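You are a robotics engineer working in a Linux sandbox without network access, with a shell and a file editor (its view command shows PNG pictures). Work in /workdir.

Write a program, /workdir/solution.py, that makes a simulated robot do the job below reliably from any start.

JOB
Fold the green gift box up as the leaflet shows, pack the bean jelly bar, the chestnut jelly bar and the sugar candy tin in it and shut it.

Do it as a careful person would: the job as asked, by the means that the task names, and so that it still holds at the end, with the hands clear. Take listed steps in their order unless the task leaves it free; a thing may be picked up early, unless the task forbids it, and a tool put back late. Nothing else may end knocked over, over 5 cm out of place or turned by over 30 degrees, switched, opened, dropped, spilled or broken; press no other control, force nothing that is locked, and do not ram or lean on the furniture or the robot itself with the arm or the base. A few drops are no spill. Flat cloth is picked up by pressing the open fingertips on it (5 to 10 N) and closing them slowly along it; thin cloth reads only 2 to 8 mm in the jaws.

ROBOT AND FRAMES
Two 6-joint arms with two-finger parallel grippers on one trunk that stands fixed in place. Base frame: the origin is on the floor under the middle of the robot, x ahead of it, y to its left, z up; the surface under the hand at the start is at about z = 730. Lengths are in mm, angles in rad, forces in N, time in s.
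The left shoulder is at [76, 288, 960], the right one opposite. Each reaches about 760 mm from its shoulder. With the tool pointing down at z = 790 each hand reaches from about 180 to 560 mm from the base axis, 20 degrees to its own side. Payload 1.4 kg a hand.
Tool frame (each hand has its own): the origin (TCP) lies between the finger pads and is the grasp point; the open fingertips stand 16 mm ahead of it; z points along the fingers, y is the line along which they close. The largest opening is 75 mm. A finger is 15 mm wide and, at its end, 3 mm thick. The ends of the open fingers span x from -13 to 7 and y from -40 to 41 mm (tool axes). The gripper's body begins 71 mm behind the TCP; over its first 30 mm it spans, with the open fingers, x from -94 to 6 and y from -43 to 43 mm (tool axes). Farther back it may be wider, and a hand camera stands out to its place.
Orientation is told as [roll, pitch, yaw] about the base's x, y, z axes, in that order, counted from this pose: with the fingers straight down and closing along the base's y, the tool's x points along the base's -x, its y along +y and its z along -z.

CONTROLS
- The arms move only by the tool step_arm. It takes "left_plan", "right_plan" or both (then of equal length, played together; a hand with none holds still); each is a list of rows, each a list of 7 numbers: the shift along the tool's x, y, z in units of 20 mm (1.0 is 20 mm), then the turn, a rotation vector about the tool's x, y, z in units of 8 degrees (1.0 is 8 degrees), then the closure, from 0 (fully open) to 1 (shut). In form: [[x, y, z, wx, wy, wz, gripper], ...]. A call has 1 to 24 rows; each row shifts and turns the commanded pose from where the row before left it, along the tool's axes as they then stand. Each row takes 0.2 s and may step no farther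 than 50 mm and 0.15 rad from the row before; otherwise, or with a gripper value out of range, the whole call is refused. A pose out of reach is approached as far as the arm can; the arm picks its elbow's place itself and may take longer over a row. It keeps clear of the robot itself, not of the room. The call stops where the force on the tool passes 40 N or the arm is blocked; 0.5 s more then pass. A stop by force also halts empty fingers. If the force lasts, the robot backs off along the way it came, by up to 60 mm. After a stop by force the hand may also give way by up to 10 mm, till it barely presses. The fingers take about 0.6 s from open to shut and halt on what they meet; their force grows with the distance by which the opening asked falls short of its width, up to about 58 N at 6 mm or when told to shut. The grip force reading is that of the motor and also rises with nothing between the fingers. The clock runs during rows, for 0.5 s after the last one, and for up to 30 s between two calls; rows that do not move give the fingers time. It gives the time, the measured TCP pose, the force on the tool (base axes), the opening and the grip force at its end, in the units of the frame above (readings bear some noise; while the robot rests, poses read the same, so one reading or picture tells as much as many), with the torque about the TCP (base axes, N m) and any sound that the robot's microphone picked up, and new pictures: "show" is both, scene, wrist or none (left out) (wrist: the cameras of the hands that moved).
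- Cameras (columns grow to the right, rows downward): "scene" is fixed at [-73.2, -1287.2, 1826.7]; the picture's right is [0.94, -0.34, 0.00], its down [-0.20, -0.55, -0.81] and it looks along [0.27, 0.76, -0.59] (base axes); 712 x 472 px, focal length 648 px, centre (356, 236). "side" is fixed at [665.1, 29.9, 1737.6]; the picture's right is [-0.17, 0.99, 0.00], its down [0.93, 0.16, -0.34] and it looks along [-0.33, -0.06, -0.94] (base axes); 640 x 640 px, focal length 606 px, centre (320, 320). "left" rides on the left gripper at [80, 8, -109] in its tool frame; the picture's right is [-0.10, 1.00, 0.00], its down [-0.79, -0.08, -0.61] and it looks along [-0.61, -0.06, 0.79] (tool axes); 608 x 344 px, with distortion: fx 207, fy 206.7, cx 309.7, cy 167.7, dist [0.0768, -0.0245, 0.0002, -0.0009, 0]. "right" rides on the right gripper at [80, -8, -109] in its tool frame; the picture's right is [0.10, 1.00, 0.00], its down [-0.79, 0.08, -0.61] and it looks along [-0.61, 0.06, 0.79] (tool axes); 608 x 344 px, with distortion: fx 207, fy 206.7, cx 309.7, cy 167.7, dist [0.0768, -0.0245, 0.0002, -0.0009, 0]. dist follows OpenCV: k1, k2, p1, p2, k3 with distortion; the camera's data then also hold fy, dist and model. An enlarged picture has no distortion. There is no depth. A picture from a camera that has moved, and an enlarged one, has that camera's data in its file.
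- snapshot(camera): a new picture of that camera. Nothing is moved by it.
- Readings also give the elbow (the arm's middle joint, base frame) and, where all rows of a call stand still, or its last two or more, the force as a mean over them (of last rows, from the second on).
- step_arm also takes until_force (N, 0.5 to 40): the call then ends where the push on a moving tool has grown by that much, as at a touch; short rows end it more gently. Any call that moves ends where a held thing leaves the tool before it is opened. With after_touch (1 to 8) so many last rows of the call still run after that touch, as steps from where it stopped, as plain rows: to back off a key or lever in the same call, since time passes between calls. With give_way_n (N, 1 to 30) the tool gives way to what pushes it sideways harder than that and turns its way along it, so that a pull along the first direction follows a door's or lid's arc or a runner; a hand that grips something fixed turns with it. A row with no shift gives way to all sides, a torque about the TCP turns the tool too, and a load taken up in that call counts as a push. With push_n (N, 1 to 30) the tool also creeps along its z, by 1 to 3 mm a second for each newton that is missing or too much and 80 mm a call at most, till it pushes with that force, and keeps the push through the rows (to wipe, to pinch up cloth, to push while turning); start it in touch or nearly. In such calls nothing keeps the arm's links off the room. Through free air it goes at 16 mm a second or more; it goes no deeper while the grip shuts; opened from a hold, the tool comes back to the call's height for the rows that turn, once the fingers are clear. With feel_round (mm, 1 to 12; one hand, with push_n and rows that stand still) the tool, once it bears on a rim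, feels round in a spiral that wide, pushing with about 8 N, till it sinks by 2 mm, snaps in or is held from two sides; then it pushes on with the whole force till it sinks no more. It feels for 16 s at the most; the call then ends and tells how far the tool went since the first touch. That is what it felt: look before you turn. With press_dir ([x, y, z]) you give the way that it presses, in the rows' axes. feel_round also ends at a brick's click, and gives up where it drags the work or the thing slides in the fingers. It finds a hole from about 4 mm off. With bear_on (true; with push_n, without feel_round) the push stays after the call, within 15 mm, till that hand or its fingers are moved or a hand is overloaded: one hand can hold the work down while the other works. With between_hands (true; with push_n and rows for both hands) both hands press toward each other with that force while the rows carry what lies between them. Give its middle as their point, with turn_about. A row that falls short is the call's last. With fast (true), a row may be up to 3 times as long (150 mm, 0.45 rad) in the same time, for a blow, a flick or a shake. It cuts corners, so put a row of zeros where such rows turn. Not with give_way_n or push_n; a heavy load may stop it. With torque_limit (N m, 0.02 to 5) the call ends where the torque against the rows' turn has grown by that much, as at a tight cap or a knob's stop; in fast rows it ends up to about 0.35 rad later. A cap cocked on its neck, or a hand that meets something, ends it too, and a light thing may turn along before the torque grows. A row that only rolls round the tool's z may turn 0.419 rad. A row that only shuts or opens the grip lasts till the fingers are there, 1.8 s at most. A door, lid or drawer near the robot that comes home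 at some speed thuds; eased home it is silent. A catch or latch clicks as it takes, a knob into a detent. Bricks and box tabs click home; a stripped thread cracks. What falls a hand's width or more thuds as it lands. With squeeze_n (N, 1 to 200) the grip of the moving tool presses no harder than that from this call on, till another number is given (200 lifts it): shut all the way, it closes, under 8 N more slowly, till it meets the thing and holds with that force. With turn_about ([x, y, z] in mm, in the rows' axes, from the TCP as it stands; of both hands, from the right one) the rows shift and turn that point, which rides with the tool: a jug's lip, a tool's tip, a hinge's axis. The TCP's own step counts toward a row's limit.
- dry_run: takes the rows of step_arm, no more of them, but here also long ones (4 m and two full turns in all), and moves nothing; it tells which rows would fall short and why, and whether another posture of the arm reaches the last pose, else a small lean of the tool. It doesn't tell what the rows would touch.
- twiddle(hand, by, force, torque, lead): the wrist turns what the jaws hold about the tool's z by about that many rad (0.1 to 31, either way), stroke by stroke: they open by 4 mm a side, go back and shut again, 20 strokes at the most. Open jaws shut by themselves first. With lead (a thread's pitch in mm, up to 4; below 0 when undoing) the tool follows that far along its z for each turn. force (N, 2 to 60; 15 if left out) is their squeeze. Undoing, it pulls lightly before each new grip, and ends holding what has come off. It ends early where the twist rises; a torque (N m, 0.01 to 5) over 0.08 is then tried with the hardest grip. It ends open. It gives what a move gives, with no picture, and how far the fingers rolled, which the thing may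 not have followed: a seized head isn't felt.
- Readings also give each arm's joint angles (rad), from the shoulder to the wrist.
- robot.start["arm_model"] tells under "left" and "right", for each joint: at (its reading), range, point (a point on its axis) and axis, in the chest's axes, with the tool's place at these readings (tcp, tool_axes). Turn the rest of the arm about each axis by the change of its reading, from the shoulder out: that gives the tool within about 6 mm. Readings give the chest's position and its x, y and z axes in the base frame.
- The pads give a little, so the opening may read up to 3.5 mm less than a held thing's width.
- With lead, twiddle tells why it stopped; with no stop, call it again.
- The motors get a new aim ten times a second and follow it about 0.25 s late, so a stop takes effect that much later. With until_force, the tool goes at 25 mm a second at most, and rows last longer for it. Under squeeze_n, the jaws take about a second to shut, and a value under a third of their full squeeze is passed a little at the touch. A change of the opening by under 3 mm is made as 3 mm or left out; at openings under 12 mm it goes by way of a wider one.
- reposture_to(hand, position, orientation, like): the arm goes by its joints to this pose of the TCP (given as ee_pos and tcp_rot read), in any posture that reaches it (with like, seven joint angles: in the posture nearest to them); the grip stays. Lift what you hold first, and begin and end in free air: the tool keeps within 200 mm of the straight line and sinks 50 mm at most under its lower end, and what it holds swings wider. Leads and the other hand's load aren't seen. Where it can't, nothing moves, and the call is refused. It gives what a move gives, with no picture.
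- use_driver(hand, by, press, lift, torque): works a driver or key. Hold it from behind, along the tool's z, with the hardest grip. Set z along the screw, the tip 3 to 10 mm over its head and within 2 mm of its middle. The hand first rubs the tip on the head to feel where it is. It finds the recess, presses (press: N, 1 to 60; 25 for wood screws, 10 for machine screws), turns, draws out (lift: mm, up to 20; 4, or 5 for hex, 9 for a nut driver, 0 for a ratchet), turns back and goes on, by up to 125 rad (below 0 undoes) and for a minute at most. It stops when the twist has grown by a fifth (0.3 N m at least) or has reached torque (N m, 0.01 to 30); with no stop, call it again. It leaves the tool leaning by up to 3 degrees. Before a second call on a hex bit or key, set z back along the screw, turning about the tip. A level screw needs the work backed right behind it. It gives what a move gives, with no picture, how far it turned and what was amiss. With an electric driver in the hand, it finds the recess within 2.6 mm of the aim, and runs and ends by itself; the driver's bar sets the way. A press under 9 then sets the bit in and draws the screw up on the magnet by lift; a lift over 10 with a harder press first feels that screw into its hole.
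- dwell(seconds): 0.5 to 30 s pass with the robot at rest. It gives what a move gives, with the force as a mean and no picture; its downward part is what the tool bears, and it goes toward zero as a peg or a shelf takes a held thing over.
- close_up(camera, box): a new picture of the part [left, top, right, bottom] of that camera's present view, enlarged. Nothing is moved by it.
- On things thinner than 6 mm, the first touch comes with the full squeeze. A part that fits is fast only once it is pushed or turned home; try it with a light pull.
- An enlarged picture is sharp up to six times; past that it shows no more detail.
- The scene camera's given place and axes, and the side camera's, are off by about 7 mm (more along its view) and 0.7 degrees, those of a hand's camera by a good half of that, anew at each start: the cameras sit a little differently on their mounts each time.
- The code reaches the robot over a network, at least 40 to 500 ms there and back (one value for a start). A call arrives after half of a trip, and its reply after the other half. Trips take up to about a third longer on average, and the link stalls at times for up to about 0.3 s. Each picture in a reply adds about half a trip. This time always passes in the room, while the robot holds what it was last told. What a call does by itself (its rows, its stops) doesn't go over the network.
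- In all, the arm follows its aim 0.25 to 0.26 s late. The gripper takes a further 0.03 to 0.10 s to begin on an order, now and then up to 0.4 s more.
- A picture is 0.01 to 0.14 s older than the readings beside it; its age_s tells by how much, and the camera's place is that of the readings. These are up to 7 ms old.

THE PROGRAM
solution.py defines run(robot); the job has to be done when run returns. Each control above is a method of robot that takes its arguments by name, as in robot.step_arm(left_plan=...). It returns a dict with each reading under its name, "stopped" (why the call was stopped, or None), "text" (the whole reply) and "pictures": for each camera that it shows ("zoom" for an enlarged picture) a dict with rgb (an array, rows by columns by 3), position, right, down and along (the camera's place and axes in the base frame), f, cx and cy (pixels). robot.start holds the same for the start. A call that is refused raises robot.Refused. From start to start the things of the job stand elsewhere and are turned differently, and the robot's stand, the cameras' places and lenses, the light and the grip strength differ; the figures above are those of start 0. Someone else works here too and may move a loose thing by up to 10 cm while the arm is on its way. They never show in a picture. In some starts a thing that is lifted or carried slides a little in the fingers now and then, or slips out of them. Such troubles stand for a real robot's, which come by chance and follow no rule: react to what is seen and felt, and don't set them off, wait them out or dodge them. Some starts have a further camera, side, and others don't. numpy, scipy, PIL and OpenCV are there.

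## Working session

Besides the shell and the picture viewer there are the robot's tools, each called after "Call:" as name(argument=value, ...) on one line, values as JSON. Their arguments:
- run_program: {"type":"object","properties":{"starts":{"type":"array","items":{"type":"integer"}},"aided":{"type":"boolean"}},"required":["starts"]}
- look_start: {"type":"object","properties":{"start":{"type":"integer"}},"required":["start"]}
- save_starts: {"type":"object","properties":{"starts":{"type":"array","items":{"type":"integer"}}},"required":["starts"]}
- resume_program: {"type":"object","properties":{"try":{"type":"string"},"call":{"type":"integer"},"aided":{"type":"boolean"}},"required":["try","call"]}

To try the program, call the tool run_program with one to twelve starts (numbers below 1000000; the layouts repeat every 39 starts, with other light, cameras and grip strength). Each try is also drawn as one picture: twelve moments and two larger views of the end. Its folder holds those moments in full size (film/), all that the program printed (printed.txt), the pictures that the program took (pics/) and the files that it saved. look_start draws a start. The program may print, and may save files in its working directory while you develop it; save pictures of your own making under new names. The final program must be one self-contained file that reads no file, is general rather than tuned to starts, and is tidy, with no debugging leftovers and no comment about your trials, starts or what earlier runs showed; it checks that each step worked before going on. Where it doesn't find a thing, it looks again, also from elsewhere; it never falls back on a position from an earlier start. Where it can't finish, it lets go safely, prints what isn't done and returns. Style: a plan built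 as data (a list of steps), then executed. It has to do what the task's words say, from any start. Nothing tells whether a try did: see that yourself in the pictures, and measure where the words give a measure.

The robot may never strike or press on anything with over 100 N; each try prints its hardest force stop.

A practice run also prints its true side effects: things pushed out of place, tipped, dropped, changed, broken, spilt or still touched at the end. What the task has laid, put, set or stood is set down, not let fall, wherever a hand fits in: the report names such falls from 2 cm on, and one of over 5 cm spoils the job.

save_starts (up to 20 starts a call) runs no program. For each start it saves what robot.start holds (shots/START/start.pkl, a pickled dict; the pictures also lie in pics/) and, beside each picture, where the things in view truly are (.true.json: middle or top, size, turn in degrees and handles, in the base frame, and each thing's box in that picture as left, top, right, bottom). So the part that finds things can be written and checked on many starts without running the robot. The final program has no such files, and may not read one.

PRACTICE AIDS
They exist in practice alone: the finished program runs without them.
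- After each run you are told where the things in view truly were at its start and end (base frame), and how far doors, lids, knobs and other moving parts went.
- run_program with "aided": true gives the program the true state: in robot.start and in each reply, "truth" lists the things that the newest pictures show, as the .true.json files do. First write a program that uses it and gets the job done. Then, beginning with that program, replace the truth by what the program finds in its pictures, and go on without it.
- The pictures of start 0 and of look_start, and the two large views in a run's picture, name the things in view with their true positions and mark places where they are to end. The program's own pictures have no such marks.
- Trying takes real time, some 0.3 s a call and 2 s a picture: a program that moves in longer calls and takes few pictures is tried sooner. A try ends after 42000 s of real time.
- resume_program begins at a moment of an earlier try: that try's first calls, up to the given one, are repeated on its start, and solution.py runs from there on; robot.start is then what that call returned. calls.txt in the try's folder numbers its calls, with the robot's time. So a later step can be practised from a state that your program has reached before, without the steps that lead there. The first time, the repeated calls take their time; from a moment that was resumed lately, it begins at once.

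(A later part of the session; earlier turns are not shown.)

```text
truly, parts that move: green gift box right front ear turns from 90 (shut) to 0 (open) degrees: -0 at the start, -0 to -0 on the way, -0 at the end; green gift box right side turns from 90 (shut) to 0 (open) degrees: 0 at the start, 0 to 0 on the way, 0 at the end; green gift box inner wall turns from 90 (shut) to 0 (open) degrees: 0 at the start, 0 to 0 on the way, 0 at the end; green gift box wall top turns from 90 (shut) to 0 (open) degrees: -0 at the start, -0 to -0 on the way, -0 at the end; green gift box front wall turns from 90 (shut) to 0 (open) degrees: -0 at the start, -0 to -0 on the way, -0 at the end; green gift box left front ear turns from 90 (shut) to 0 (open) degrees: -0 at the start, -0 to -0 on the way, -0 at the end; green gift box left side turns from 90 (shut) to 0 (open) degrees: 0 at the start, 0 to 0 on the way, 0 at the end; green gift box right back ear turns from 90 (shut) to 0 (open) degrees: 0 at the start, 0 to 0 on the way, 0 at the end

start 4: the program ran to its end; ended at 54 s after 26 calls; force stops 0; side effects: none; picture: runs/069_start4/film.png
truly, at the start (base frame, mm): green gift box middle [463.0, -90.0, 731.0], turned 168.0 degrees; bean jelly bar middle [300.0, 18.0, 739.0], turned 117.0 degrees; green gift box inside top [462.0, -92.0, 733.0], turned 168.0 degrees; chestnut jelly bar middle [417.0, 242.0, 739.0], turned -51.0 degrees; sugar candy tin middle [275.0, -147.0, 739.0], turned 42.0 degrees; green gift box right back ear middle [346.0, -146.0, 731.0], turned to 0.0 degrees (shut 90.0, open 0.0); green gift box right side middle [363.0, -69.0, 731.0], turned to 0.0 degrees (shut 90.0, open 0.0); green gift box right lid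 wing middle [340.0, -225.0, 731.0], turned to 0.0 degrees (shut 90.0, open 0.0); green gift box right front ear middle [380.0, 10.0, 731.0], turned to -0.0 degrees (shut 90.0, open 0.0); green gift box back wall middle [446.0, -168.0, 731.0], turned to -0.0 degrees (shut 90.0, open 0.0); green gift box lid middle [430.0, -241.0, 731.0], turned to -0.0 degrees (shut 90.0, open 0.0); green gift box inner wall middle [489.0, 34.0, 731.0], turned to 0.0 degrees (shut 90.0, open 0.0); green gift box front wall middle [479.0, -12.0, 731.0], turned to -0.0 degrees (shut 90.0, open 0.0); green gift box wall top middle [484.0, 11.0, 731.0], turned to -0.0 degrees (shut 90.0, open 0.0); green gift box lid flap middle [416.0, -310.0, 731.0], turned to 0.0 degrees (shut 90.0, open 0.0); green gift box left back ear middle [546.0, -189.0, 731.0], turned to 0.0 degrees (shut 90.0, open 0.0)
truly, at the end (base frame, mm): green gift box middle [463.0, -90.0, 731.0], turned 168.0 degrees; bean jelly bar middle [300.0, 18.0, 739.0], turned 117.0 degrees; green gift box inside top [462.0, -92.0, 733.0], turned 168.0 degrees; chestnut jelly bar middle [417.0, 242.0, 739.0], turned -51.0 degrees; sugar candy tin middle [275.0, -147.0, 739.0], turned 42.0 degrees; green gift box right lid wing middle [340.0, -225.0, 731.0], turned to 0.0 degrees (shut 90.0, open 0.0); green gift box lid flap middle [416.0, -310.0, 731.0], turned to 0.0 degrees (shut 90.0, open 0.0); green gift box lid middle [430.0, -241.0, 731.0], turned to -0.0 degrees (shut 90.0, open 0.0); green gift box right back ear middle [346.0, -146.0, 731.0], turned to 0.0 degrees (shut 90.0, open 0.0); green gift box back wall middle [446.0, -168.0, 731.0], turned to -0.0 degrees (shut 90.0, open 0.0); green gift box left lid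 wing middle [520.0, -263.0, 731.0], turned to 0.0 degrees (shut 90.0, open 0.0); green gift box right side middle [363.0, -69.0, 731.0], turned to 0.0 degrees (shut 90.0, open 0.0); green gift box left back ear middle [546.0, -189.0, 731.0], turned to 0.0 degrees (shut 90.0, open 0.0); green gift box right front ear middle [380.0, 10.0, 731.0], turned to -0.0 degrees (shut 90.0, open 0.0); green gift box left side middle [562.0, -112.0, 731.0], turned to 0.0 degrees (shut 90.0, open 0.0); green gift box inner wall middle [489.0, 34.0, 731.0], turned to 0.0 degrees (shut 90.0, open 0.0)
truly, parts that move: green gift box right back ear turns from 90 (shut) to 0 (open) degrees: 0 at the start, 0 to 0 on the way, 0 at the end; green gift box right side turns from 90 (shut) to 0 (open) degrees: 0 at the start, 0 to 0 on the way, 0 at the end; green gift box right lid wing turns from 90 (shut) to 0 (open) degrees: 0 at the start, 0 to 0 on the way, 0 at the end; green gift box right front ear turns from 90 (shut) to 0 (open) degrees: -0 at the start, -0 to -0 on the way, -0 at the end; green gift box back wall turns from 90 (shut) to 0 (open) degrees: -0 at the start, -0 to -0 on the way, -0 at the end; green gift box lid turns from 90 (shut) to 0 (open) degrees: -0 at the start, -0 to -0 on the way, -0 at the end; green gift box inner wall turns from 90 (shut) to 0 (open) degrees: 0 at the start, 0 to 0 on the way, 0 at the end; green gift box front wall turns from 90 (shut) to 0 (open) degrees: -0 at the start, -0 to -0 on the way, -0 at the end

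start 5: the program ran to its end; ended at 46 s after 26 calls; force stops 0; side effects: none; picture: runs/069_start5/film.png
truly, at the start (base frame, mm): green gift box middle [426.0, 49.0, 731.0], turned -78.0 degrees; bean jelly bar middle [460.0, 351.0, 739.0], turned 149.0 degrees; green gift box inside top [428.0, 49.0, 733.0], turned -78.0 degrees; chestnut jelly bar middle [532.0, 250.0, 739.0], turned -55.0 degrees; sugar candy tin middle [545.0, -149.0, 739.0], turned -22.0 degrees; green gift box inner wall middle [301.0, 23.0, 731.0], turned to -0.0 degrees (shut 90.0, open 0.0); green gift box right front ear middle [367.0, -67.0, 731.0], turned to -0.0 degrees (shut 90.0, open 0.0); green gift box wall top middle [325.0, 28.0, 731.0], turned to -0.0 degrees (shut 90.0, open 0.0); green gift box front wall middle [348.0, 33.0, 731.0], turned to -0.0 degrees (shut 90.0, open 0.0); green gift box right side middle [447.0, -51.0, 731.0], turned to 0.0 degrees (shut 90.0, open 0.0); green gift box left front ear middle [326.0, 132.0, 731.0], turned to -0.0 degrees (shut 90.0, open 0.0); green gift box left side middle [405.0, 149.0, 731.0], turned to 0.0 degrees (shut 90.0, open 0.0); green gift box right back ear middle [524.0, -35.0, 731.0], turned to 0.0 degrees (shut 90.0, open 0.0); green gift box back wall middle [504.0, 65.0, 731.0], turned to -0.0 degrees (shut 90.0, open 0.0); green gift box left back ear middle [483.0, 165.0, 731.0], turned to 0.0 degrees (shut 90.0, open 0.0); green gift box right lid wing middle [598.0, -9.0, 731.0], turned to 0.0 degrees (shut 90.0, open 0.0)
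truly, at the end (base frame, mm): green gift box middle [426.0, 49.0, 731.0], turned -78.0 degrees; bean jelly bar middle [460.0, 351.0, 739.0], turned 149.0 degrees; green gift box inside top [428.0, 49.0, 733.0], turned -78.0 degrees; chestnut jelly bar middle [532.0, 250.0, 739.0], turned -55.0 degrees; sugar candy tin middle [545.0, -149.0, 739.0], turned -22.0 degrees; green gift box left side middle [405.0, 149.0, 731.0], turned to 0.0 degrees (shut 90.0, open 0.0); green gift box left front ear middle [326.0, 132.0, 731.0], turned to -0.0 degrees (shut 90.0, open 0.0); green gift box left back ear middle [483.0, 165.0, 731.0], turned to 0.0 degrees (shut 90.0, open 0.0); green gift box right front ear middle [367.0, -67.0, 731.0], turned to -0.0 degrees (shut 90.0, open 0.0); green gift box left lid wing middle [561.0, 171.0, 731.0], turned to 0.0 degrees (shut 90.0, open 0.0); green gift box front wall middle [348.0, 33.0, 731.0], turned to -0.0 degrees (shut 90.0, open 0.0); green gift box wall top middle [325.0, 28.0, 731.0], turned to -0.0 degrees (shut 90.0, open 0.0); green gift box right side middle [447.0, -51.0, 731.0], turned to 0.0 degrees (shut 90.0, open 0.0); green gift box inner wall middle [301.0, 23.0, 731.0], turned to -0.0 degrees (shut 90.0, open 0.0); green gift box back wall middle [504.0, 65.0, 731.0], turned to -0.0 degrees (shut 90.0, open 0.0); green gift box right back ear middle [524.0, -35.0, 731.0], turned to 0.0 degrees (shut 90.0, open 0.0)
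truly, parts that move: green gift box inner wall turns from 90 (shut) to 0 (open) degrees: -0 at the start, -0 to -0 on the way, -0 at the end; green gift box right front ear turns from 90 (shut) to 0 (open) degrees: -0 at the start, -0 to -0 on the way, -0 at the end; green gift box wall top turns from 90 (shut) to 0 (open) degrees: -0 at the start, -0 to -0 on the way, -0 at the end; green gift box front wall turns from 90 (shut) to 0 (open) degrees: -0 at the start, -0 to -0 on the way, -0 at the end; green gift box right side turns from 90 (shut) to 0 (open) degrees: 0 at the start, 0 to 0 on the way, 0 at the end; green gift box left front ear turns from 90 (shut) to 0 (open) degrees: -0 at the start, -0 to -0 on the way, -0 at the end; green gift box left side turns from 90 (shut) to 0 (open) degrees: 0 at the start, 0 to 0 on the way, 0 at the end; green gift box right back ear turns from 90 (shut) to 0 (open) degrees: 0 at the start, 0 to 0 on the way, 0 at the end

start 7: the program ran to its end; ended at 44 s after 26 calls; force stops 0; side effects: none; picture: runs/069_start7/film.png
truly, at the start (base frame, mm): green gift box middle [347.0, -119.0, 731.0], turned -110.0 degrees; bean jelly bar middle [508.0, 128.0, 739.0], turned 68.0 degrees; green gift box inside top [348.0, -120.0, 733.0], turned -110.0 degrees; chestnut jelly bar middle [278.0, 48.0, 739.0], turned -164.0 degrees; sugar candy tin middle [305.0, -313.0, 739.0], turned -144.0 degrees; green gift box right side middle [311.0, -215.0, 731.0], turned to 0.0 degrees (shut 90.0, open 0.0); green gift box left front ear middle [306.0, 4.0, 731.0], turned to -0.0 degrees (shut 90.0, open 0.0); green gift box right back ear middle [385.0, -242.0, 731.0], turned to 0.0 degrees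 (shut 90.0, open 0.0); green gift box right front ear middle [235.0, -187.0, 731.0], turned to -0.0 degrees (shut 90.0, open 0.0); green gift box back wall middle [421.0, -147.0, 731.0], turned to -0.0 degrees (shut 90.0, open 0.0); green gift box inner wall middle [227.0, -75.0, 731.0], turned to 0.0 degrees (shut 90.0, open 0.0); green gift box wall top middle [249.0, -83.0, 731.0], turned to -0.0 degrees (shut 90.0, open 0.0); green gift box left side middle [382.0, -24.0, 731.0], turned to 0.0 degrees (shut 90.0, open 0.0); green gift box front wall middle [272.0, -92.0, 731.0], turned to -0.0 degrees (shut 90.0, open 0.0); green gift box right lid wing middle [462.0, -260.0, 731.0], turned to 0.0 degrees (shut 90.0, open 0.0); green gift box lid middle [491.0, -173.0, 731.0], turned to -0.0 degrees (shut 90.0, open 0.0)
truly, at the end (base frame, mm): green gift box middle [347.0, -119.0, 731.0], turned -110.0 degrees; bean jelly bar middle [508.0, 128.0, 739.0], turned 68.0 degrees; green gift box inside top [348.0, -120.0, 733.0], turned -110.0 degrees; chestnut jelly bar middle [278.0, 48.0, 739.0], turned -164.0 degrees; sugar candy tin middle [305.0, -313.0, 739.0], turned -144.0 degrees; green gift box right back ear middle [385.0, -242.0, 731.0], turned to 0.0 degrees (shut 90.0, open 0.0); green gift box right side middle [311.0, -215.0, 731.0], turned to 0.0 degrees (shut 90.0, open 0.0); green gift box right lid wing middle [462.0, -260.0, 731.0], turned to 0.0 degrees (shut 90.0, open 0.0); green gift box right front ear middle [235.0, -187.0, 731.0], turned to -0.0 degrees (shut 90.0, open 0.0); green gift box back wall middle [421.0, -147.0, 731.0], turned to -0.0 degrees (shut 90.0, open 0.0); green gift box lid middle [491.0, -173.0, 731.0], turned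 to -0.0 degrees (shut 90.0, open 0.0); green gift box front wall middle [272.0, -92.0, 731.0], turned to -0.0 degrees (shut 90.0, open 0.0); green gift box wall top middle [249.0, -83.0, 731.0], turned to -0.0 degrees (shut 90.0, open 0.0); green gift box lid flap middle [557.0, -197.0, 731.0], turned to 0.0 degrees (shut 90.0, open 0.0); green gift box inner wall middle [227.0, -75.0, 731.0], turned to 0.0 degrees (shut 90.0, open 0.0); green gift box left back ear middle [456.0, -51.0, 731.0], turned to 0.0 degrees (shut 90.0, open 0.0)
truly, parts that move: green gift box right side turns from 90 (shut) to 0 (open) degrees: 0 at the start, 0 to 0 on the way, 0 at the end; green gift box left front ear turns from 90 (shut) to 0 (open) degrees: -0 at the start, -0 to -0 on the way, -0 at the end; green gift box right back ear turns from 90 (shut) to 0 (open) degrees: 0 at the start, 0 to 0 on the way, 0 at the end; green gift box right front ear turns from 90 (shut) to 0 (open) degrees: -0 at the start, -0 to -0 on the way, -0 at the end; green gift box back wall turns from 90 (shut) to 0 (open) degrees: -0 at the start, -0 to -0 on the way, -0 at the end; green gift box inner wall turns from 90 (shut) to 0 (open) degrees: 0 at the start, 0 to 0 on the way, 0 at the end; green gift box wall top turns from 90 (shut) to 0 (open) degrees: -0 at the start, -0 to -0 on the way, -0 at the end; green gift box left side turns from 90 (shut) to 0 (open) degrees: 0 at the start, 0 to 0 on the way, 0 at the end

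start 9: the program ran to its end; ended at 46 s after 26 calls; force stops 0; side effects: none; picture: runs/069_start9/film.png
truly, at the start (base frame, mm): green gift box middle [271.0, 27.0, 731.0], turned -86.0 degrees; bean jelly bar middle [211.0, 274.0, 739.0], turned -25.0 degrees; green gift box inside top [273.0, 27.0, 733.0], turned -86.0 degrees; chestnut jelly bar middle [322.0, 267.0, 739.0], turned -43.0 degrees; sugar candy tin middle [329.0, -149.0, 739.0], turned -34.0 degrees; green gift box right side middle [278.0, -75.0, 731.0], turned to 0.0 degrees (shut 90.0, open 0.0); green gift box right back ear middle [356.0, -69.0, 731.0], turned to 0.0 degrees (shut 90.0, open 0.0); green gift box right front ear middle [196.0, -80.0, 731.0], turned to -0.0 degrees (shut 90.0, open 0.0); green gift box back wall middle [350.0, 32.0, 731.0], turned to -0.0 degrees (shut 90.0, open 0.0); green gift box front wall middle [191.0, 22.0, 731.0], turned to -0.0 degrees (shut 90.0, open 0.0); green gift box wall top middle [167.0, 20.0, 731.0], turned to -0.0 degrees (shut 90.0, open 0.0); green gift box inner wall middle [144.0, 19.0, 731.0], turned to -0.0 degrees (shut 90.0, open 0.0); green gift box right lid wing middle [433.0, -54.0, 731.0], turned to 0.0 degrees (shut 90.0, open 0.0); green gift box lid middle [425.0, 37.0, 731.0], turned to -0.0 degrees (shut 90.0, open 0.0); green gift box left side middle [264.0, 129.0, 731.0], turned to 0.0 degrees (shut 90.0, open 0.0); green gift box left back ear middle [343.0, 134.0, 731.0], turned to 0.0 degrees (shut 90.0, open 0.0)
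truly, at the end (base frame, mm): green gift box middle [271.0, 27.0, 731.0], turned -86.0 degrees; bean jelly bar middle [211.0, 274.0, 739.0], turned -25.0 degrees; green gift box inside top [273.0, 27.0, 733.0], turned -86.0 degrees; chestnut jelly bar middle [322.0, 267.0, 739.0], turned -43.0 degrees; sugar candy tin middle [329.0, -149.0, 739.0], turned -34.0 degrees; green gift box left back ear middle [343.0, 134.0, 731.0], turned to 0.0 degrees (shut 90.0, open 0.0); green gift box left lid wing middle [421.0, 129.0, 731.0], turned to 0.0 degrees (shut 90.0, open 0.0); green gift box left side middle [264.0, 129.0, 731.0], turned to 0.0 degrees (shut 90.0, open 0.0); green gift box right back ear middle [356.0, -69.0, 731.0], turned to 0.0 degrees (shut 90.0, open 0.0); green gift box right side middle [278.0, -75.0, 731.0], turned to 0.0 degrees (shut 90.0, open 0.0); green gift box left front ear middle [183.0, 123.0, 731.0], turned to -0.0 degrees (shut 90.0, open 0.0); green gift box right lid wing middle [433.0, -54.0, 731.0], turned to 0.0 degrees (shut 90.0, open 0.0); green gift box right front ear middle [196.0, -80.0, 731.0], turned to -0.0 degrees (shut 90.0, open 0.0); green gift box back wall middle [350.0, 32.0, 731.0], turned to -0.0 degrees (shut 90.0, open 0.0); green gift box lid middle [425.0, 37.0, 731.0], turned to -0.0 degrees (shut 90.0, open 0.0); gift box leaflet middle [647.0, 359.0, 863.0], turned -89.0 degrees
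truly, parts that move: green gift box right side turns from 90 (shut) to 0 (open) degrees: 0 at the start, 0 to 0 on the way, 0 at the end; green gift box right back ear turns from 90 (shut) to 0 (open) degrees: 0 at the start, 0 to 0 on the way, 0 at the end; green gift box right front ear turns from 90 (shut) to 0 (open) degrees: -0 at the start, -0 to -0 on the way, -0 at the end; green gift box back wall turns from 90 (shut) to 0 (open) degrees: -0 at the start, -0 to -0 on the way, -0 at the end; green gift box front wall turns from 90 (shut) to 0 (open) degrees: -0 at the start, -0 to -0 on the way, -0 at the end; green gift box wall top turns from 90 (shut) to 0 (open) degrees: -0 at the start, -0 to -0 on the way, -0 at the end; green gift box inner wall turns from 90 (shut) to 0 (open) degrees: -0 at the start, -0 to -0 on the way, -0 at the end; green gift box right lid wing turns from 90 (shut) to 0 (open) degrees: 0 at the start, 0 to 0 on the way, 0 at the end

start 10: the program ran to its end; ended at 46 s after 26 calls; force stops 0; side effects: none; picture: runs/069_start10/film.png
truly, at the start (base frame, mm): green gift box middle [486.0, 63.0, 731.0], turned 83.0 degrees; bean jelly bar middle [499.0, 284.0, 739.0], turned -82.0 degrees; green gift box inside top [484.0, 64.0, 733.0], turned 83.0 degrees; chestnut jelly bar middle [592.0, 258.0, 739.0], turned 74.0 degrees; sugar candy tin middle [509.0, -166.0, 739.0], turned 121.0 degrees; green gift box left lid wing middle [319.0, -9.0, 731.0], turned to 0.0 degrees (shut 90.0, open 0.0); green gift box left back ear middle [395.0, -28.0, 731.0], turned to 0.0 degrees (shut 90.0, open 0.0); green gift box lid middle [333.0, 82.0, 731.0], turned to -0.0 degrees (shut 90.0, open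 0.0); green gift box left side middle [474.0, -38.0, 731.0], turned to 0.0 degrees (shut 90.0, open 0.0); green gift box back wall middle [407.0, 73.0, 731.0], turned to -0.0 degrees (shut 90.0, open 0.0); green gift box lid flap middle [263.0, 91.0, 731.0], turned to -0.0 degrees (shut 90.0, open 0.0); green gift box left front ear middle [554.0, -48.0, 731.0], turned to -0.0 degrees (shut 90.0, open 0.0); green gift box right lid wing middle [342.0, 174.0, 731.0], turned to 0.0 degrees (shut 90.0, open 0.0); green gift box right back ear middle [420.0, 174.0, 731.0], turned to 0.0 degrees (shut 90.0, open 0.0); green gift box front wall middle [565.0, 54.0, 731.0], turned to -0.0 degrees (shut 90.0, open 0.0); green gift box right side middle [498.0, 165.0, 731.0], turned to -0.0 degrees (shut 90.0, open 0.0)
truly, at the end (base frame, mm): green gift box middle [486.0, 63.0, 731.0], turned 83.0 degrees; bean jelly bar middle [499.0, 284.0, 739.0], turned -82.0 degrees; green gift box inside top [484.0, 64.0, 733.0], turned 83.0 degrees; chestnut jelly bar middle [592.0, 258.0, 739.0], turned 74.0 degrees; sugar candy tin middle [509.0, -166.0, 739.0], turned 121.0 degrees; green gift box right lid wing middle [342.0, 174.0, 731.0], turned to 0.0 degrees (shut 90.0, open 0.0); green gift box right back ear middle [420.0, 174.0, 731.0], turned to 0.0 degrees (shut 90.0, open 0.0); green gift box right side middle [498.0, 165.0, 731.0], turned to -0.0 degrees (shut 90.0, open 0.0); green gift box lid middle [333.0, 82.0, 731.0], turned to -0.0 degrees (shut 90.0, open 0.0); green gift box lid flap middle [263.0, 91.0, 731.0], turned to -0.0 degrees (shut 90.0, open 0.0); green gift box back wall middle [407.0, 73.0, 731.0], turned to -0.0 degrees (shut 90.0, open 0.0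); green gift box left back ear middle [395.0, -28.0, 731.0], turned to 0.0 degrees (shut 90.0, open 0.0); green gift box right front ear middle [579.0, 155.0, 731.0], turned to -0.0 degrees (shut 90.0, open 0.0); green gift box left lid wing middle [319.0, -9.0, 731.0], turned to 0.0 degrees (shut 90.0, open 0.0); green gift box left side middle [474.0, -38.0, 731.0], turned to 0.0 degrees (shut 90.0, open 0.0); green gift box left front ear middle [554.0, -48.0, 731.0], turned to -0.0 degrees (shut 90.0, open 0.0)
truly, parts that move: green gift box left lid wing turns from 90 (shut) to 0 (open) degrees: 0 at the start, 0 to 0 on the way, 0 at the end; green gift box left back ear turns from 90 (shut) to 0 (open) degrees: 0 at the start, 0 to 0 on the way, 0 at the end; green gift box lid turns from 90 (shut) to 0 (open) degrees: -0 at the start, -0 to -0 on the way, -0 at the end; green gift box left side turns from 90 (shut) to 0 (open) degrees: 0 at the start, 0 to 0 on the way, 0 at the end; green gift box back wall turns from 90 (shut) to 0 (open) degrees: -0 at the start, -0 to -0 on the way, -0 at the end; green gift box lid flap turns from 90 (shut) to 0 (open) degrees: -0 at the start, -0 to -0 on the way, -0 at the end; green gift box left front ear turns from 90 (shut) to 0 (open) degrees: -0 at the start, -0 to -0 on the way, -0 at the end; green gift box right lid wing turns from 90 (shut) to 0 (open) degrees: 0 at the start, 0 to 0 on the way, 0 at the end

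start 11: the program ran to its end; ended at 44 s after 26 calls; force stops 0; side effects: none; picture: runs/069_start11/film.png
truly, at the start (base frame, mm): green gift box middle [312.0, -97.0, 731.0], turned -72.0 degrees; bean jelly bar middle [414.0, 217.0, 739.0], turned -109.0 degrees; green gift box inside top [314.0, -96.0, 733.0], turned -72.0 degrees; chestnut jelly bar middle [215.0, 101.0, 739.0], turned -168.0 degrees; sugar candy tin middle [247.0, -330.0, 739.0], turned -138.0 degrees; green gift box left back ear middle [356.0, 25.0, 731.0], turned to 0.0 degrees (shut 90.0, open 0.0); green gift box left side middle [281.0, 1.0, 731.0], turned to 0.0 degrees (shut 90.0, open 0.0); green gift box left lid wing middle [433.0, 39.0, 731.0], turned to 0.0 degrees (shut 90.0, open 0.0); green gift box right side middle [343.0, -194.0, 731.0], turned to 0.0 degrees (shut 90.0, open 0.0); green gift box right front ear middle [266.0, -219.0, 731.0], turned to -0.0 degrees (shut 90.0, open 0.0); green gift box back wall middle [388.0, -72.0, 731.0], turned to -0.0 degrees (shut 90.0, open 0.0); green gift box left front ear middle [203.0, -24.0, 731.0], turned to -0.0 degrees (shut 90.0, open 0.0); green gift box right back ear middle [419.0, -169.0, 731.0], turned to 0.0 degrees (shut 90.0, open 0.0); green gift box lid middle [459.0, -49.0, 731.0], turned to -0.0 degrees (shut 90.0, open 0.0); green gift box front wall middle [236.0, -121.0, 731.0], turned to -0.0 degrees (shut 90.0, open 0.0); green gift box wall top middle [213.0, -128.0, 731.0], turned to -0.0 degrees (shut 90.0, open 0.0)
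truly, at the end (base frame, mm): green gift box middle [312.0, -97.0, 731.0], turned -72.0 degrees; bean jelly bar middle [414.0, 217.0, 739.0], turned -109.0 degrees; green gift box inside top [314.0, -96.0, 733.0], turned -72.0 degrees; chestnut jelly bar middle [215.0, 101.0, 739.0], turned -168.0 degrees; sugar candy tin middle [247.0, -330.0, 739.0], turned -138.0 degrees; green gift box right side middle [343.0, -194.0, 731.0], turned to 0.0 degrees (shut 90.0, open 0.0); green gift box right front ear middle [266.0, -219.0, 731.0], turned to -0.0 degrees (shut 90.0, open 0.0); green gift box right back ear middle [419.0, -169.0, 731.0], turned to 0.0 degrees (shut 90.0, open 0.0); green gift box front wall middle [236.0, -121.0, 731.0], turned to -0.0 degrees (shut 90.0, open 0.0); green gift box wall top middle [213.0, -128.0, 731.0], turned to -0.0 degrees (shut 90.0, open 0.0); green gift box right lid wing middle [490.0, -136.0, 731.0], turned to 0.0 degrees (shut 90.0, open 0.0); green gift box back wall middle [388.0, -72.0, 731.0], turned to -0.0 degrees (shut 90.0, open 0.0); gift box leaflet middle [624.0, 231.0, 863.0], turned -86.0 degrees; green gift box left back ear middle [356.0, 25.0, 731.0], turned to 0.0 degrees (shut 90.0, open 0.0); green gift box left lid wing middle [433.0, 39.0, 731.0], turned to 0.0 degrees (shut 90.0, open 0.0); green gift box lid middle [459.0, -49.0, 731.0], turned to -0.0 degrees (shut 90.0, open 0.0)
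truly, parts that move: green gift box left back ear turns from 90 (shut) to 0 (open) degrees: 0 at the start, 0 to 0 on the way, 0 at the end; green gift box left side turns from 90 (shut) to 0 (open) degrees: 0 at the start, 0 to 0 on the way, 0 at the end; green gift box left lid wing turns from 90 (shut) to 0 (open) degrees: 0 at the start, 0 to 0 on the way, 0 at the end; green gift box right side turns from 90 (shut) to 0 (open) degrees: 0 at the start, 0 to 0 on the way, 0 at the end; green gift box right front ear turns from 90 (shut) to 0 (open) degrees: -0 at the start, -0 to -0 on the way, -0 at the end; green gift box back wall turns from 90 (shut) to 0 (open) degrees: -0 at the start, -0 to -0 on the way, -0 at the end; green gift box left front ear turns from 90 (shut) to 0 (open) degrees: -0 at the start, -0 to -0 on the way, -0 at the end; green gift box right back ear turns from 90 (shut) to 0 (open) degrees: 0 at the start, 0 to 0 on the way, 0 at the end

start 13: the program ran to its end; ended at 45 s after 26 calls; force stops 0; side effects: none; picture: runs/069_start13/film.png
truly, at the start (base frame, mm): green gift box middle [377.0, 131.0, 731.0], turned -117.0 degrees; bean jelly bar middle [386.0, 407.0, 739.0], turned 37.0 degrees; green gift box inside top [378.0, 131.0, 733.0], turned -117.0 degrees; chestnut jelly bar middle [319.0, 316.0, 739.0], turned 21.0 degrees; sugar candy tin middle [450.0, -87.0, 739.0], turned -8.0 degrees; green gift box right side middle [330.0, 40.0, 731.0], turned to 0.0 degrees (shut 90.0, open 0.0); green gift box right front ear middle [258.0, 77.0, 731.0], turned to -0.0 degrees (shut 90.0, open 0.0); green gift box left front ear middle [350.0, 259.0, 731.0], turned to -0.0 degrees (shut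 90.0, open 0.0); green gift box right back ear middle [401.0, 5.0, 731.0], turned to 0.0 degrees (shut 90.0, open 0.0); green gift box inner wall middle [263.0, 189.0, 731.0], turned to 0.0 degrees (shut 90.0, open 0.0); green gift box front wall middle [305.0, 167.0, 731.0], turned to -0.0 degrees (shut 90.0, open 0.0); green gift box wall top middle [284.0, 178.0, 731.0], turned to -0.0 degrees (shut 90.0, open 0.0); green gift box left side middle [423.0, 223.0, 731.0], turned to 0.0 degrees (shut 90.0, open 0.0); green gift box back wall middle [448.0, 95.0, 731.0], turned to -0.0 degrees (shut 90.0, open 0.0); green gift box right lid wing middle [475.0, -21.0, 731.0], turned to 0.0 degrees (shut 90.0, open 0.0); green gift box left back ear middle [493.0, 187.0, 731.0], turned to 0.0 degrees (shut 90.0, open 0.0)
truly, at the end (base frame, mm): green gift box middle [377.0, 131.0, 731.0], turned -117.0 degrees; bean jelly bar middle [386.0, 407.0, 739.0], turned 37.0 degrees; green gift box inside top [378.0, 131.0, 733.0], turned -117.0 degrees; chestnut jelly bar middle [319.0, 316.0, 739.0], turned 21.0 degrees; sugar candy tin middle [450.0, -87.0, 739.0], turned -8.0 degrees; green gift box left front ear middle [350.0, 259.0, 731.0], turned to -0.0 degrees (shut 90.0, open 0.0); green gift box left side middle [423.0, 223.0, 731.0], turned to 0.0 degrees (shut 90.0, open 0.0); green gift box wall top middle [284.0, 178.0, 731.0], turned to -0.0 degrees (shut 90.0, open 0.0); green gift box front wall middle [305.0, 167.0, 731.0], turned to -0.0 degrees (shut 90.0, open 0.0); green gift box inner wall middle [263.0, 189.0, 731.0], turned to 0.0 degrees (shut 90.0, open 0.0); green gift box left back ear middle [493.0, 187.0, 731.0], turned to 0.0 degrees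 (shut 90.0, open 0.0); green gift box back wall middle [448.0, 95.0, 731.0], turned to -0.0 degrees (shut 90.0, open 0.0); green gift box right front ear middle [258.0, 77.0, 731.0], turned to -0.0 degrees (shut 90.0, open 0.0); green gift box right side middle [330.0, 40.0, 731.0], turned to 0.0 degrees (shut 90.0, open 0.0); green gift box left lid wing middle [558.0, 143.0, 731.0], turned to 0.0 degrees (shut 90.0, open 0.0); green gift box lid middle [514.0, 62.0, 731.0], turned to -0.0 degrees (shut 90.0, open 0.0)
truly, parts that move: green gift box right side turns from 90 (shut) to 0 (open) degrees: 0 at the start, 0 to 0 on the way, 0 at the end; green gift box right front ear turns from 90 (shut) to 0 (open) degrees: -0 at the start, -0 to -0 on the way, -0 at the end; green gift box left front ear turns from 90 (shut) to 0 (open) degrees: -0 at the start, -0 to -0 on the way, -0 at the end; green gift box right back ear turns from 90 (shut) to 0 (open) degrees: 0 at the start, 0 to 0 on the way, 0 at the end; green gift box inner wall turns from 90 (shut) to 0 (open) degrees: 0 at the start, 0 to 0 on the way, 0 at the end; green gift box front wall turns from 90 (shut) to 0 (open) degrees: -0 at the start, -0 to -0 on the way, -0 at the end; green gift box wall top turns from 90 (shut) to 0 (open) degrees: -0 at the start, -0 to -0 on the way, -0 at the end; green gift box left side turns from 90 (shut) to 0 (open) degrees: 0 at the start, 0 to 0 on the way, 0 at the end

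start 16: the program ran to its end; ended at 46 s after 26 calls; force stops 0; side effects: none; picture: runs/069_start16/film.png
truly, at the start (base frame, mm): green gift box middle [322.0, 27.0, 731.0], turned -109.0 degrees; bean jelly bar middle [241.0, 302.0, 739.0], turned 149.0 degrees; green gift box inside top [324.0, 26.0, 733.0], turned -109.0 degrees; chestnut jelly bar middle [401.0, 359.0, 739.0], turned -171.0 degrees; sugar candy tin middle [350.0, -218.0, 739.0], turned 16.0 degrees; green gift box right side middle [290.0, -70.0, 731.0], turned to 0.0 degrees (shut 90.0, open 0.0); green gift box right front ear middle [213.0, -44.0, 731.0], turned to -0.0 degrees (shut 90.0, open 0.0); green gift box front wall middle [247.0, 52.0, 731.0], turned to -0.0 degrees (shut 90.0, open 0.0); green gift box right back ear middle [365.0, -95.0, 731.0], turned to 0.0 degrees (shut 90.0, open 0.0); green gift box wall top middle [224.0, 60.0, 731.0], turned to -0.0 degrees (shut 90.0, open 0.0); green gift box left front ear middle [278.0, 149.0, 731.0], turned to -0.0 degrees (shut 90.0, open 0.0); green gift box inner wall middle [202.0, 67.0, 731.0], turned to 0.0 degrees (shut 90.0, open 0.0); green gift box back wall middle [398.0, 1.0, 731.0], turned to -0.0 degrees (shut 90.0, open 0.0); green gift box left side middle [355.0, 123.0, 731.0], turned to 0.0 degrees (shut 90.0, open 0.0); green gift box right lid wing middle [441.0, -111.0, 731.0], turned to 0.0 degrees (shut 90.0, open 0.0); green gift box lid middle [469.0, -23.0, 731.0], turned to -0.0 degrees (shut 90.0, open 0.0)
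truly, at the end (base frame, mm): green gift box middle [322.0, 27.0, 731.0], turned -109.0 degrees; bean jelly bar middle [241.0, 302.0, 739.0], turned 149.0 degrees; green gift box inside top [324.0, 26.0, 733.0], turned -109.0 degrees; chestnut jelly bar middle [401.0, 359.0, 739.0], turned -171.0 degrees; sugar candy tin middle [350.0, -218.0, 739.0], turned 16.0 degrees; green gift box left front ear middle [278.0, 149.0, 731.0], turned to -0.0 degrees (shut 90.0, open 0.0); green gift box left side middle [355.0, 123.0, 731.0], turned to 0.0 degrees (shut 90.0, open 0.0); gift box leaflet middle [571.0, 367.0, 863.0], turned -95.0 degrees; green gift box right back ear middle [365.0, -95.0, 731.0], turned to 0.0 degrees (shut 90.0, open 0.0); green gift box right lid wing middle [441.0, -111.0, 731.0], turned to 0.0 degrees (shut 90.0, open 0.0); green gift box left back ear middle [430.0, 98.0, 731.0], turned to 0.0 degrees (shut 90.0, open 0.0); green gift box right side middle [290.0, -70.0, 731.0], turned to 0.0 degrees (shut 90.0, open 0.0); green gift box front wall middle [247.0, 52.0, 731.0], turned to -0.0 degrees (shut 90.0, open 0.0); green gift box wall top middle [224.0, 60.0, 731.0], turned to -0.0 degrees (shut 90.0, open 0.0); green gift box inner wall middle [202.0, 67.0, 731.0], turned to 0.0 degrees (shut 90.0, open 0.0); green gift box left lid wing middle [500.0, 63.0, 731.0], turned to 0.0 degrees (shut 90.0, open 0.0)
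truly, parts that move: green gift box right side turns from 90 (shut) to 0 (open) degrees: 0 at the start, 0 to 0 on the way, 0 at the end; green gift box right front ear turns from 90 (shut) to 0 (open) degrees: -0 at the start, -0 to -0 on the way, -0 at the end; green gift box front wall turns from 90 (shut) to 0 (open) degrees: -0 at the start, -0 to -0 on the way, -0 at the end; green gift box right back ear turns from 90 (shut) to 0 (open) degrees: 0 at the start, 0 to 0 on the way, 0 at the end; green gift box wall top turns from 90 (shut) to 0 (open) degrees: -0 at the start, -0 to -0 on the way, -0 at the end; green gift box left front ear turns from 90 (shut) to 0 (open) degrees: -0 at the start, -0 to -0 on the way, -0 at the end; green gift box inner wall turns from 90 (shut) to 0 (open) degrees: 0 at the start, 0 to 0 on the way, 0 at the end; green gift box back wall turns from 90 (shut) to 0 (open) degrees: -0 at the start, -0 to -0 on the way, -0 at the end

start 18: the program ran to its end; ended at 45 s after 26 calls; force stops 0; side effects: none; picture: runs/069_start18/film.png
truly, at the start (base frame, mm): green gift box middle [522.0, 157.0, 731.0], turned -135.0 degrees; bean jelly bar middle [632.0, 342.0, 739.0], turned -128.0 degrees; green gift box inside top [523.0, 155.0, 733.0], turned -135.0 degrees; chestnut jelly bar middle [510.0, 436.0, 739.0], turned 132.0 degrees; sugar candy tin middle [409.0, 4.0, 739.0], turned -54.0 degrees; green gift box inner wall middle [432.0, 247.0, 731.0], turned to 0.0 degrees (shut 90.0, open 0.0); green gift box wall top middle [449.0, 230.0, 731.0], turned to -0.0 degrees (shut 90.0, open 0.0); green gift box front wall middle [466.0, 213.0, 731.0], turned to -0.0 degrees (shut 90.0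, open 0.0); green gift box left front ear middle [537.0, 286.0, 731.0], turned to -0.0 degrees (shut 90.0, open 0.0); green gift box right front ear middle [392.0, 143.0, 731.0], turned to -0.0 degrees (shut 90.0, open 0.0); green gift box right side middle [450.0, 85.0, 731.0], turned to 0.0 degrees (shut 90.0, open 0.0); green gift box left side middle [595.0, 229.0, 731.0], turned to 0.0 degrees (shut 90.0, open 0.0); green gift box right back ear middle [506.0, 29.0, 731.0], turned to 0.0 degrees (shut 90.0, open 0.0); green gift box right lid wing middle [567.0, -19.0, 731.0], turned to 0.0 degrees (shut 90.0, open 0.0); green gift box back wall middle [578.0, 100.0, 731.0], turned to -0.0 degrees (shut 90.0, open 0.0); green gift box left back ear middle [650.0, 172.0, 731.0], turned to 0.0 degrees (shut 90.0, open 0.0)
truly, at the end (base frame, mm): green gift box middle [522.0, 157.0, 731.0], turned -135.0 degrees; bean jelly bar middle [632.0, 342.0, 739.0], turned -128.0 degrees; green gift box inside top [523.0, 155.0, 733.0], turned -135.0 degrees; chestnut jelly bar middle [510.0, 436.0, 739.0], turned 132.0 degrees; sugar candy tin middle [409.0, 4.0, 739.0], turned -54.0 degrees; green gift box inner wall middle [432.0, 247.0, 731.0], turned to 0.0 degrees (shut 90.0, open 0.0); green gift box wall top middle [449.0, 230.0, 731.0], turned to -0.0 degrees (shut 90.0, open 0.0); green gift box front wall middle [466.0, 213.0, 731.0], turned to -0.0 degrees (shut 90.0, open 0.0); green gift box right front ear middle [392.0, 143.0, 731.0], turned to -0.0 degrees (shut 90.0, open 0.0); green gift box left front ear middle [537.0, 286.0, 731.0], turned to -0.0 degrees (shut 90.0, open 0.0); green gift box right side middle [450.0, 85.0, 731.0], turned to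 0.0 degrees (shut 90.0, open 0.0); green gift box left side middle [595.0, 229.0, 731.0], turned to 0.0 degrees (shut 90.0, open 0.0); green gift box back wall middle [578.0, 100.0, 731.0], turned to -0.0 degrees (shut 90.0, open 0.0); green gift box right back ear middle [506.0, 29.0, 731.0], turned to 0.0 degrees (shut 90.0, open 0.0); green gift box left back ear middle [650.0, 172.0, 731.0], turned to 0.0 degrees (shut 90.0, open 0.0); green gift box right lid wing middle [567.0, -19.0, 731.0], turned to 0.0 degrees (shut 90.0, open 0.0)
truly, parts that move: green gift box inner wall turns from 90 (shut) to 0 (open) degrees: 0 at the start, 0 to 0 on the way, 0 at the end; green gift box wall top turns from 90 (shut) to 0 (open) degrees: -0 at the start, -0 to -0 on the way, -0 at the end; green gift box front wall turns from 90 (shut) to 0 (open) degrees: -0 at the start, -0 to -0 on the way, -0 at the end; green gift box left front ear turns from 90 (shut) to 0 (open) degrees: -0 at the start, -0 to -0 on the way, -0 at the end; green gift box right front ear turns from 90 (shut) to 0 (open) degrees: -0 at the start, -0 to -0 on the way, -0 at the end; green gift box right side turns from 90 (shut) to 0 (open) degrees: 0 at the start, 0 to 0 on the way, 0 at the end; green gift box left side turns from 90 (shut) to 0 (open) degrees: 0 at the start, 0 to 0 on the way, 0 at the end; green gift box right back ear turns from 90 (shut) to 0 (open) degrees: 0 at the start, 0 to 0 on the way, 0 at the end
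```

```bash
cd /workdir && for d in runs/069*; do echo $d; cat $d/log.txt | sed 's/array//g' | cut -c1-250; done
```

```text
runs/069_start0
   !! 7 left hand out of reach, approached as far as the arm can: row 11 (row 11: joint 4 at its end (1 is at the shoulder); short by 7.0 mm and 0.017 rad)
sightings ['l0', 'r3', 'l4', 'l5', 'l6', 'l7', 'r8', 'r9', 'r11']
misfit [2.3 1.3 1.9 1.3 3.  1.5 1.1 1.7 1.8] [(([ 5.8, -3.1,  2.2,  2.9, -6. , -2.4]), ([ 0.1,  0.1, -0.3, -2.7,  1.9, -1.6])), (([-5.8,  3.1,  8.1, -0.1,  1. ,  2.9]), ([ 0. ,  0.1,  0.7, -7.3, -0.5,  2.9]))]
True cpu 3.8790229689999998 t 48.1
runs/069_start10
   !! 17 right hand out of reach, approached as far as the arm can: row 12 (row 12: joint 4 at its end (1 is at the shoulder); short by 13.0 mm and 0.017 rad)
sightings ['l0', 'l2', 'l4', 'l5', 'l6', 'l7', 'r8', 'r9', 'r10', 'r11']
misfit [1.4 2.4 2.7 1.9 1.8 1.6 2.1 2.  1.6 2.8] [(([ 5.6, -3.3,  2.3,  2.8, -2.5, -1.8]), ([-0.3, -0.1,  0.2, -1.1,  2. , -0.4])), (([-5.6,  3.3,  0.4,  3.5, -2. ,  8. ]), ([ 0.4, -0.5,  0.1, -3.9, -1.5,  3. ]))]
True cpu 4.269738491 t 45.7
runs/069_start11
sightings ['l0', 'r1', 'l2', 'r3', 'l4', 'l5', 'l6', 'l7', 'r8', 'r9', 'r10', 'r11']
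misfit [1.  2.  1.5 1.4 2.8 2.5 3.3 2.5 2.  2.9 2.4 1.3] [(([ 6.1,  2. , -1.4,  1.1, -1.6,  4.6]), ([ 0.1, -0. ,  0.4,  0.5, -1.2,  0.8])), (([-6.1, -2. ,  5.6, -1.7,  2.7, -9. ]), ([ 0. ,  0.1,  1. , -2.7, -1.4, -3.6]))]
True cpu 4.163342545 t 44.4
runs/069_start13
   !! 17 right hand out of reach, approached as far as the arm can: row 12 (row 12: joint 4 at its end (1 is at the shoulder); short by 4.0 mm and 0.0 rad)
sightings ['l0', 'r1', 'l2', 'r3', 'l4', 'l5', 'l6', 'l7', 'r8', 'r9', 'r10', 'r11']
misfit [1.  1.3 0.7 1.9 1.6 1.3 1.  1.8 2.2 2.6 3.2 2.2] [(([ 6.2,  0.7, -0.3, -1.3, -3.8, -4.1]), ([-0.2, -0.1,  0.4,  2.3,  1.3, -1.5])), (([-6.2, -0.7,  1.1,  4. , -1.1, -4.8]), ([ 0.4, -0.2,  0.3, -2. ,  0.3,  0.4]))]
True cpu 4.76585178 t 45.0
runs/069_start16
sightings ['l0', 'l2', 'r3', 'l4', 'l5', 'l6', 'l7', 'r8', 'r9']
False cpu 2.339314249 t 45.9
runs/069_start18
   !! 17 right hand out of reach, approached as far as the arm can: row 11 (row 11: joint 4 at its end (1 is at the shoulder); short by 7.0 mm and 0.017 rad)
sightings ['l2', 'r3', 'l4', 'l5', 'l6', 'l7', 'r8', 'r9', 'r10', 'r11']
misfit [1.3 1.7 1.3 2.  1.9 1.4 1.9 2.1 3.3 3.2] [(([ 0.7,  5.4,  3.3,  0.2,  0.4, -3.3]), ([-0.3, -0.2,  0.8, -0.9,  1. ,  5.5])), (([-0.8, -5.4,  3.2, -1.2, -3.8,  5.3]), ([ 0.3,  0.3,  0.2, -1.1, -0.2, -7.4]))]
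True cpu 4.059357045 t 45.1
runs/069_start2
sightings ['l0', 'r1', 'l2', 'r3', 'l4', 'l5', 'l6', 'l7', 'r8', 'r9', 'r10', 'r11']
misfit [2.  2.2 1.9 2.1 3.  2.8 2.3 1.6 2.5 2.7 3.1 1.4] [(([11.1,  1.1, -0.4, -2.1,  3.6,  1. ]), ([ 0.1, -0. ,  0.2,  1.5,  1.1, -2.1])), (([-11.1,  -1.1,   5.9,  -1. ,  -1.4,   0.8]), ([ 0.2,  0.8, -0.3, -4.8,  0.4, -2.2]))]
True cpu 3.57805754 t 43.4
runs/069_start3
   !! 17 right hand out of reach, approached as far as the arm can: row 11 (row 11: joint 4 at its end (1 is at the shoulder); short by 7.0 mm and 0.0 rad)
sightings ['l0', 'r1', 'l2', 'r3', 'l4', 'l5', 'l6', 'l7', 'r8', 'r9', 'r10', 'r11']
misfit [1.8 1.2 1.8 2.8 1.8 2.4 2.1 2.7 2.2 5.1 4.  2.1] [(([-5.2, -1.2,  4.7, -0.2, -6.4,  1.4]), ([-0.4,  0. ,  0.3, -3.7,  0.1, -2.3])), (([ 5.2,  1.2, -0.2, -0.9, -1.2, -1.9]), ([ 0.2, -0.4,  0.8, -0.2, -2.9, -0.2]))]
True cpu 3.7826217449999997 t 45.4
runs/069_start4
   !! 7 left hand out of reach, approached as far as the arm can: row 11 (row 11: joint 4 at its end (1 is at the shoulder); short by 5.0 mm and 0.0 rad)
sightings ['l0', 'r1', 'l2', 'r3', 'l4', 'l5', 'l6', 'l7', 'r8', 'r9', 'r10', 'r11']
misfit [1.3 1.5 1.9 1.3 2.3 1.6 2.4 0.9 2.1 1.  2.3 1.5] [(([-5.5,  2.6,  0.5,  0. , -2.1, -2.2]), ([-0.2, -0.1,  0.3,  0.3, -0. ,  1.1])), (([ 5.5, -2.6,  0.3,  5. ,  0.7,  8.4]), ([ 0. , -0.1,  0.8,  2.7, -0.6, -4.5]))]
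True cpu 3.76174742 t 53.6
runs/069_start5
   !! 17 right hand out of reach, approached as far as the arm can: row 12 (row 12: joint 4 at its end (1 is at the shoulder); short by 6.0 mm and 0.017 rad)
sightings ['l0', 'r1', 'l2', 'r3', 'l4', 'l5', 'l6', 'l7', 'r8', 'r9', 'r10', 'r11']
misfit [1.  1.6 1.8 1.7 2.  2.4 3.4 1.8 1.5 2.8 3.2 2.3] [(([ 5. ,  1.1, -2.1,  0.6, -0.7, -8.4]), ([ 0.1, -0.3,  0. ,  1.4, -0.3,  2.5])), (([-4.9, -1.1,  1.7,  1.7, -3.6,  2.8]), ([-0. , -0. ,  0.3, -2. , -0. ,  3.3]))]
True cpu 4.2157605469999995 t 46.1
runs/069_start7
sightings ['l0', 'r1', 'l2', 'r3', 'l4', 'l5', 'l6', 'l7', 'r8', 'r9', 'r10', 'r11']
misfit [0.7 1.8 1.6 1.8 2.9 1.4 1.9 0.8 1.7 2.8 1.8 1.8] [(([ 4.9,  0.8,  0.1, -0.9,  1.2,  1.9]), ([ 0.2,  0.3, -0.2,  0. , -1.2,  1.8])), (([-5. , -0.8,  4.2,  3.1, -5. , -9.7]), ([-0. ,  0.2,  0.3, -2.4, -1.8, -2.7]))]
True cpu 3.8903062090000002 t 44.2
runs/069_start9
sightings ['l0', 'l2', 'r3', 'l4', 'l5', 'l6', 'l7', 'r8', 'r9', 'r10', 'r11']
misfit [1.7 2.1 3.2 2.3 2.1 3.5 2.2 2.2 2.3 1.6 2.1] [(([-6. ,  2.7,  0.3, -0.6, -3.9, -6.3]), ([ 0.4,  0. ,  0.7,  1.6, -1.3,  3. ])), (([ 6. , -2.7, -2.8,  1.9, -3.5,  0.7]), ([-0.6,  0.1,  0.5,  4.5,  1.2,  3.8]))]
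True cpu 4.152748605 t 45.9
```

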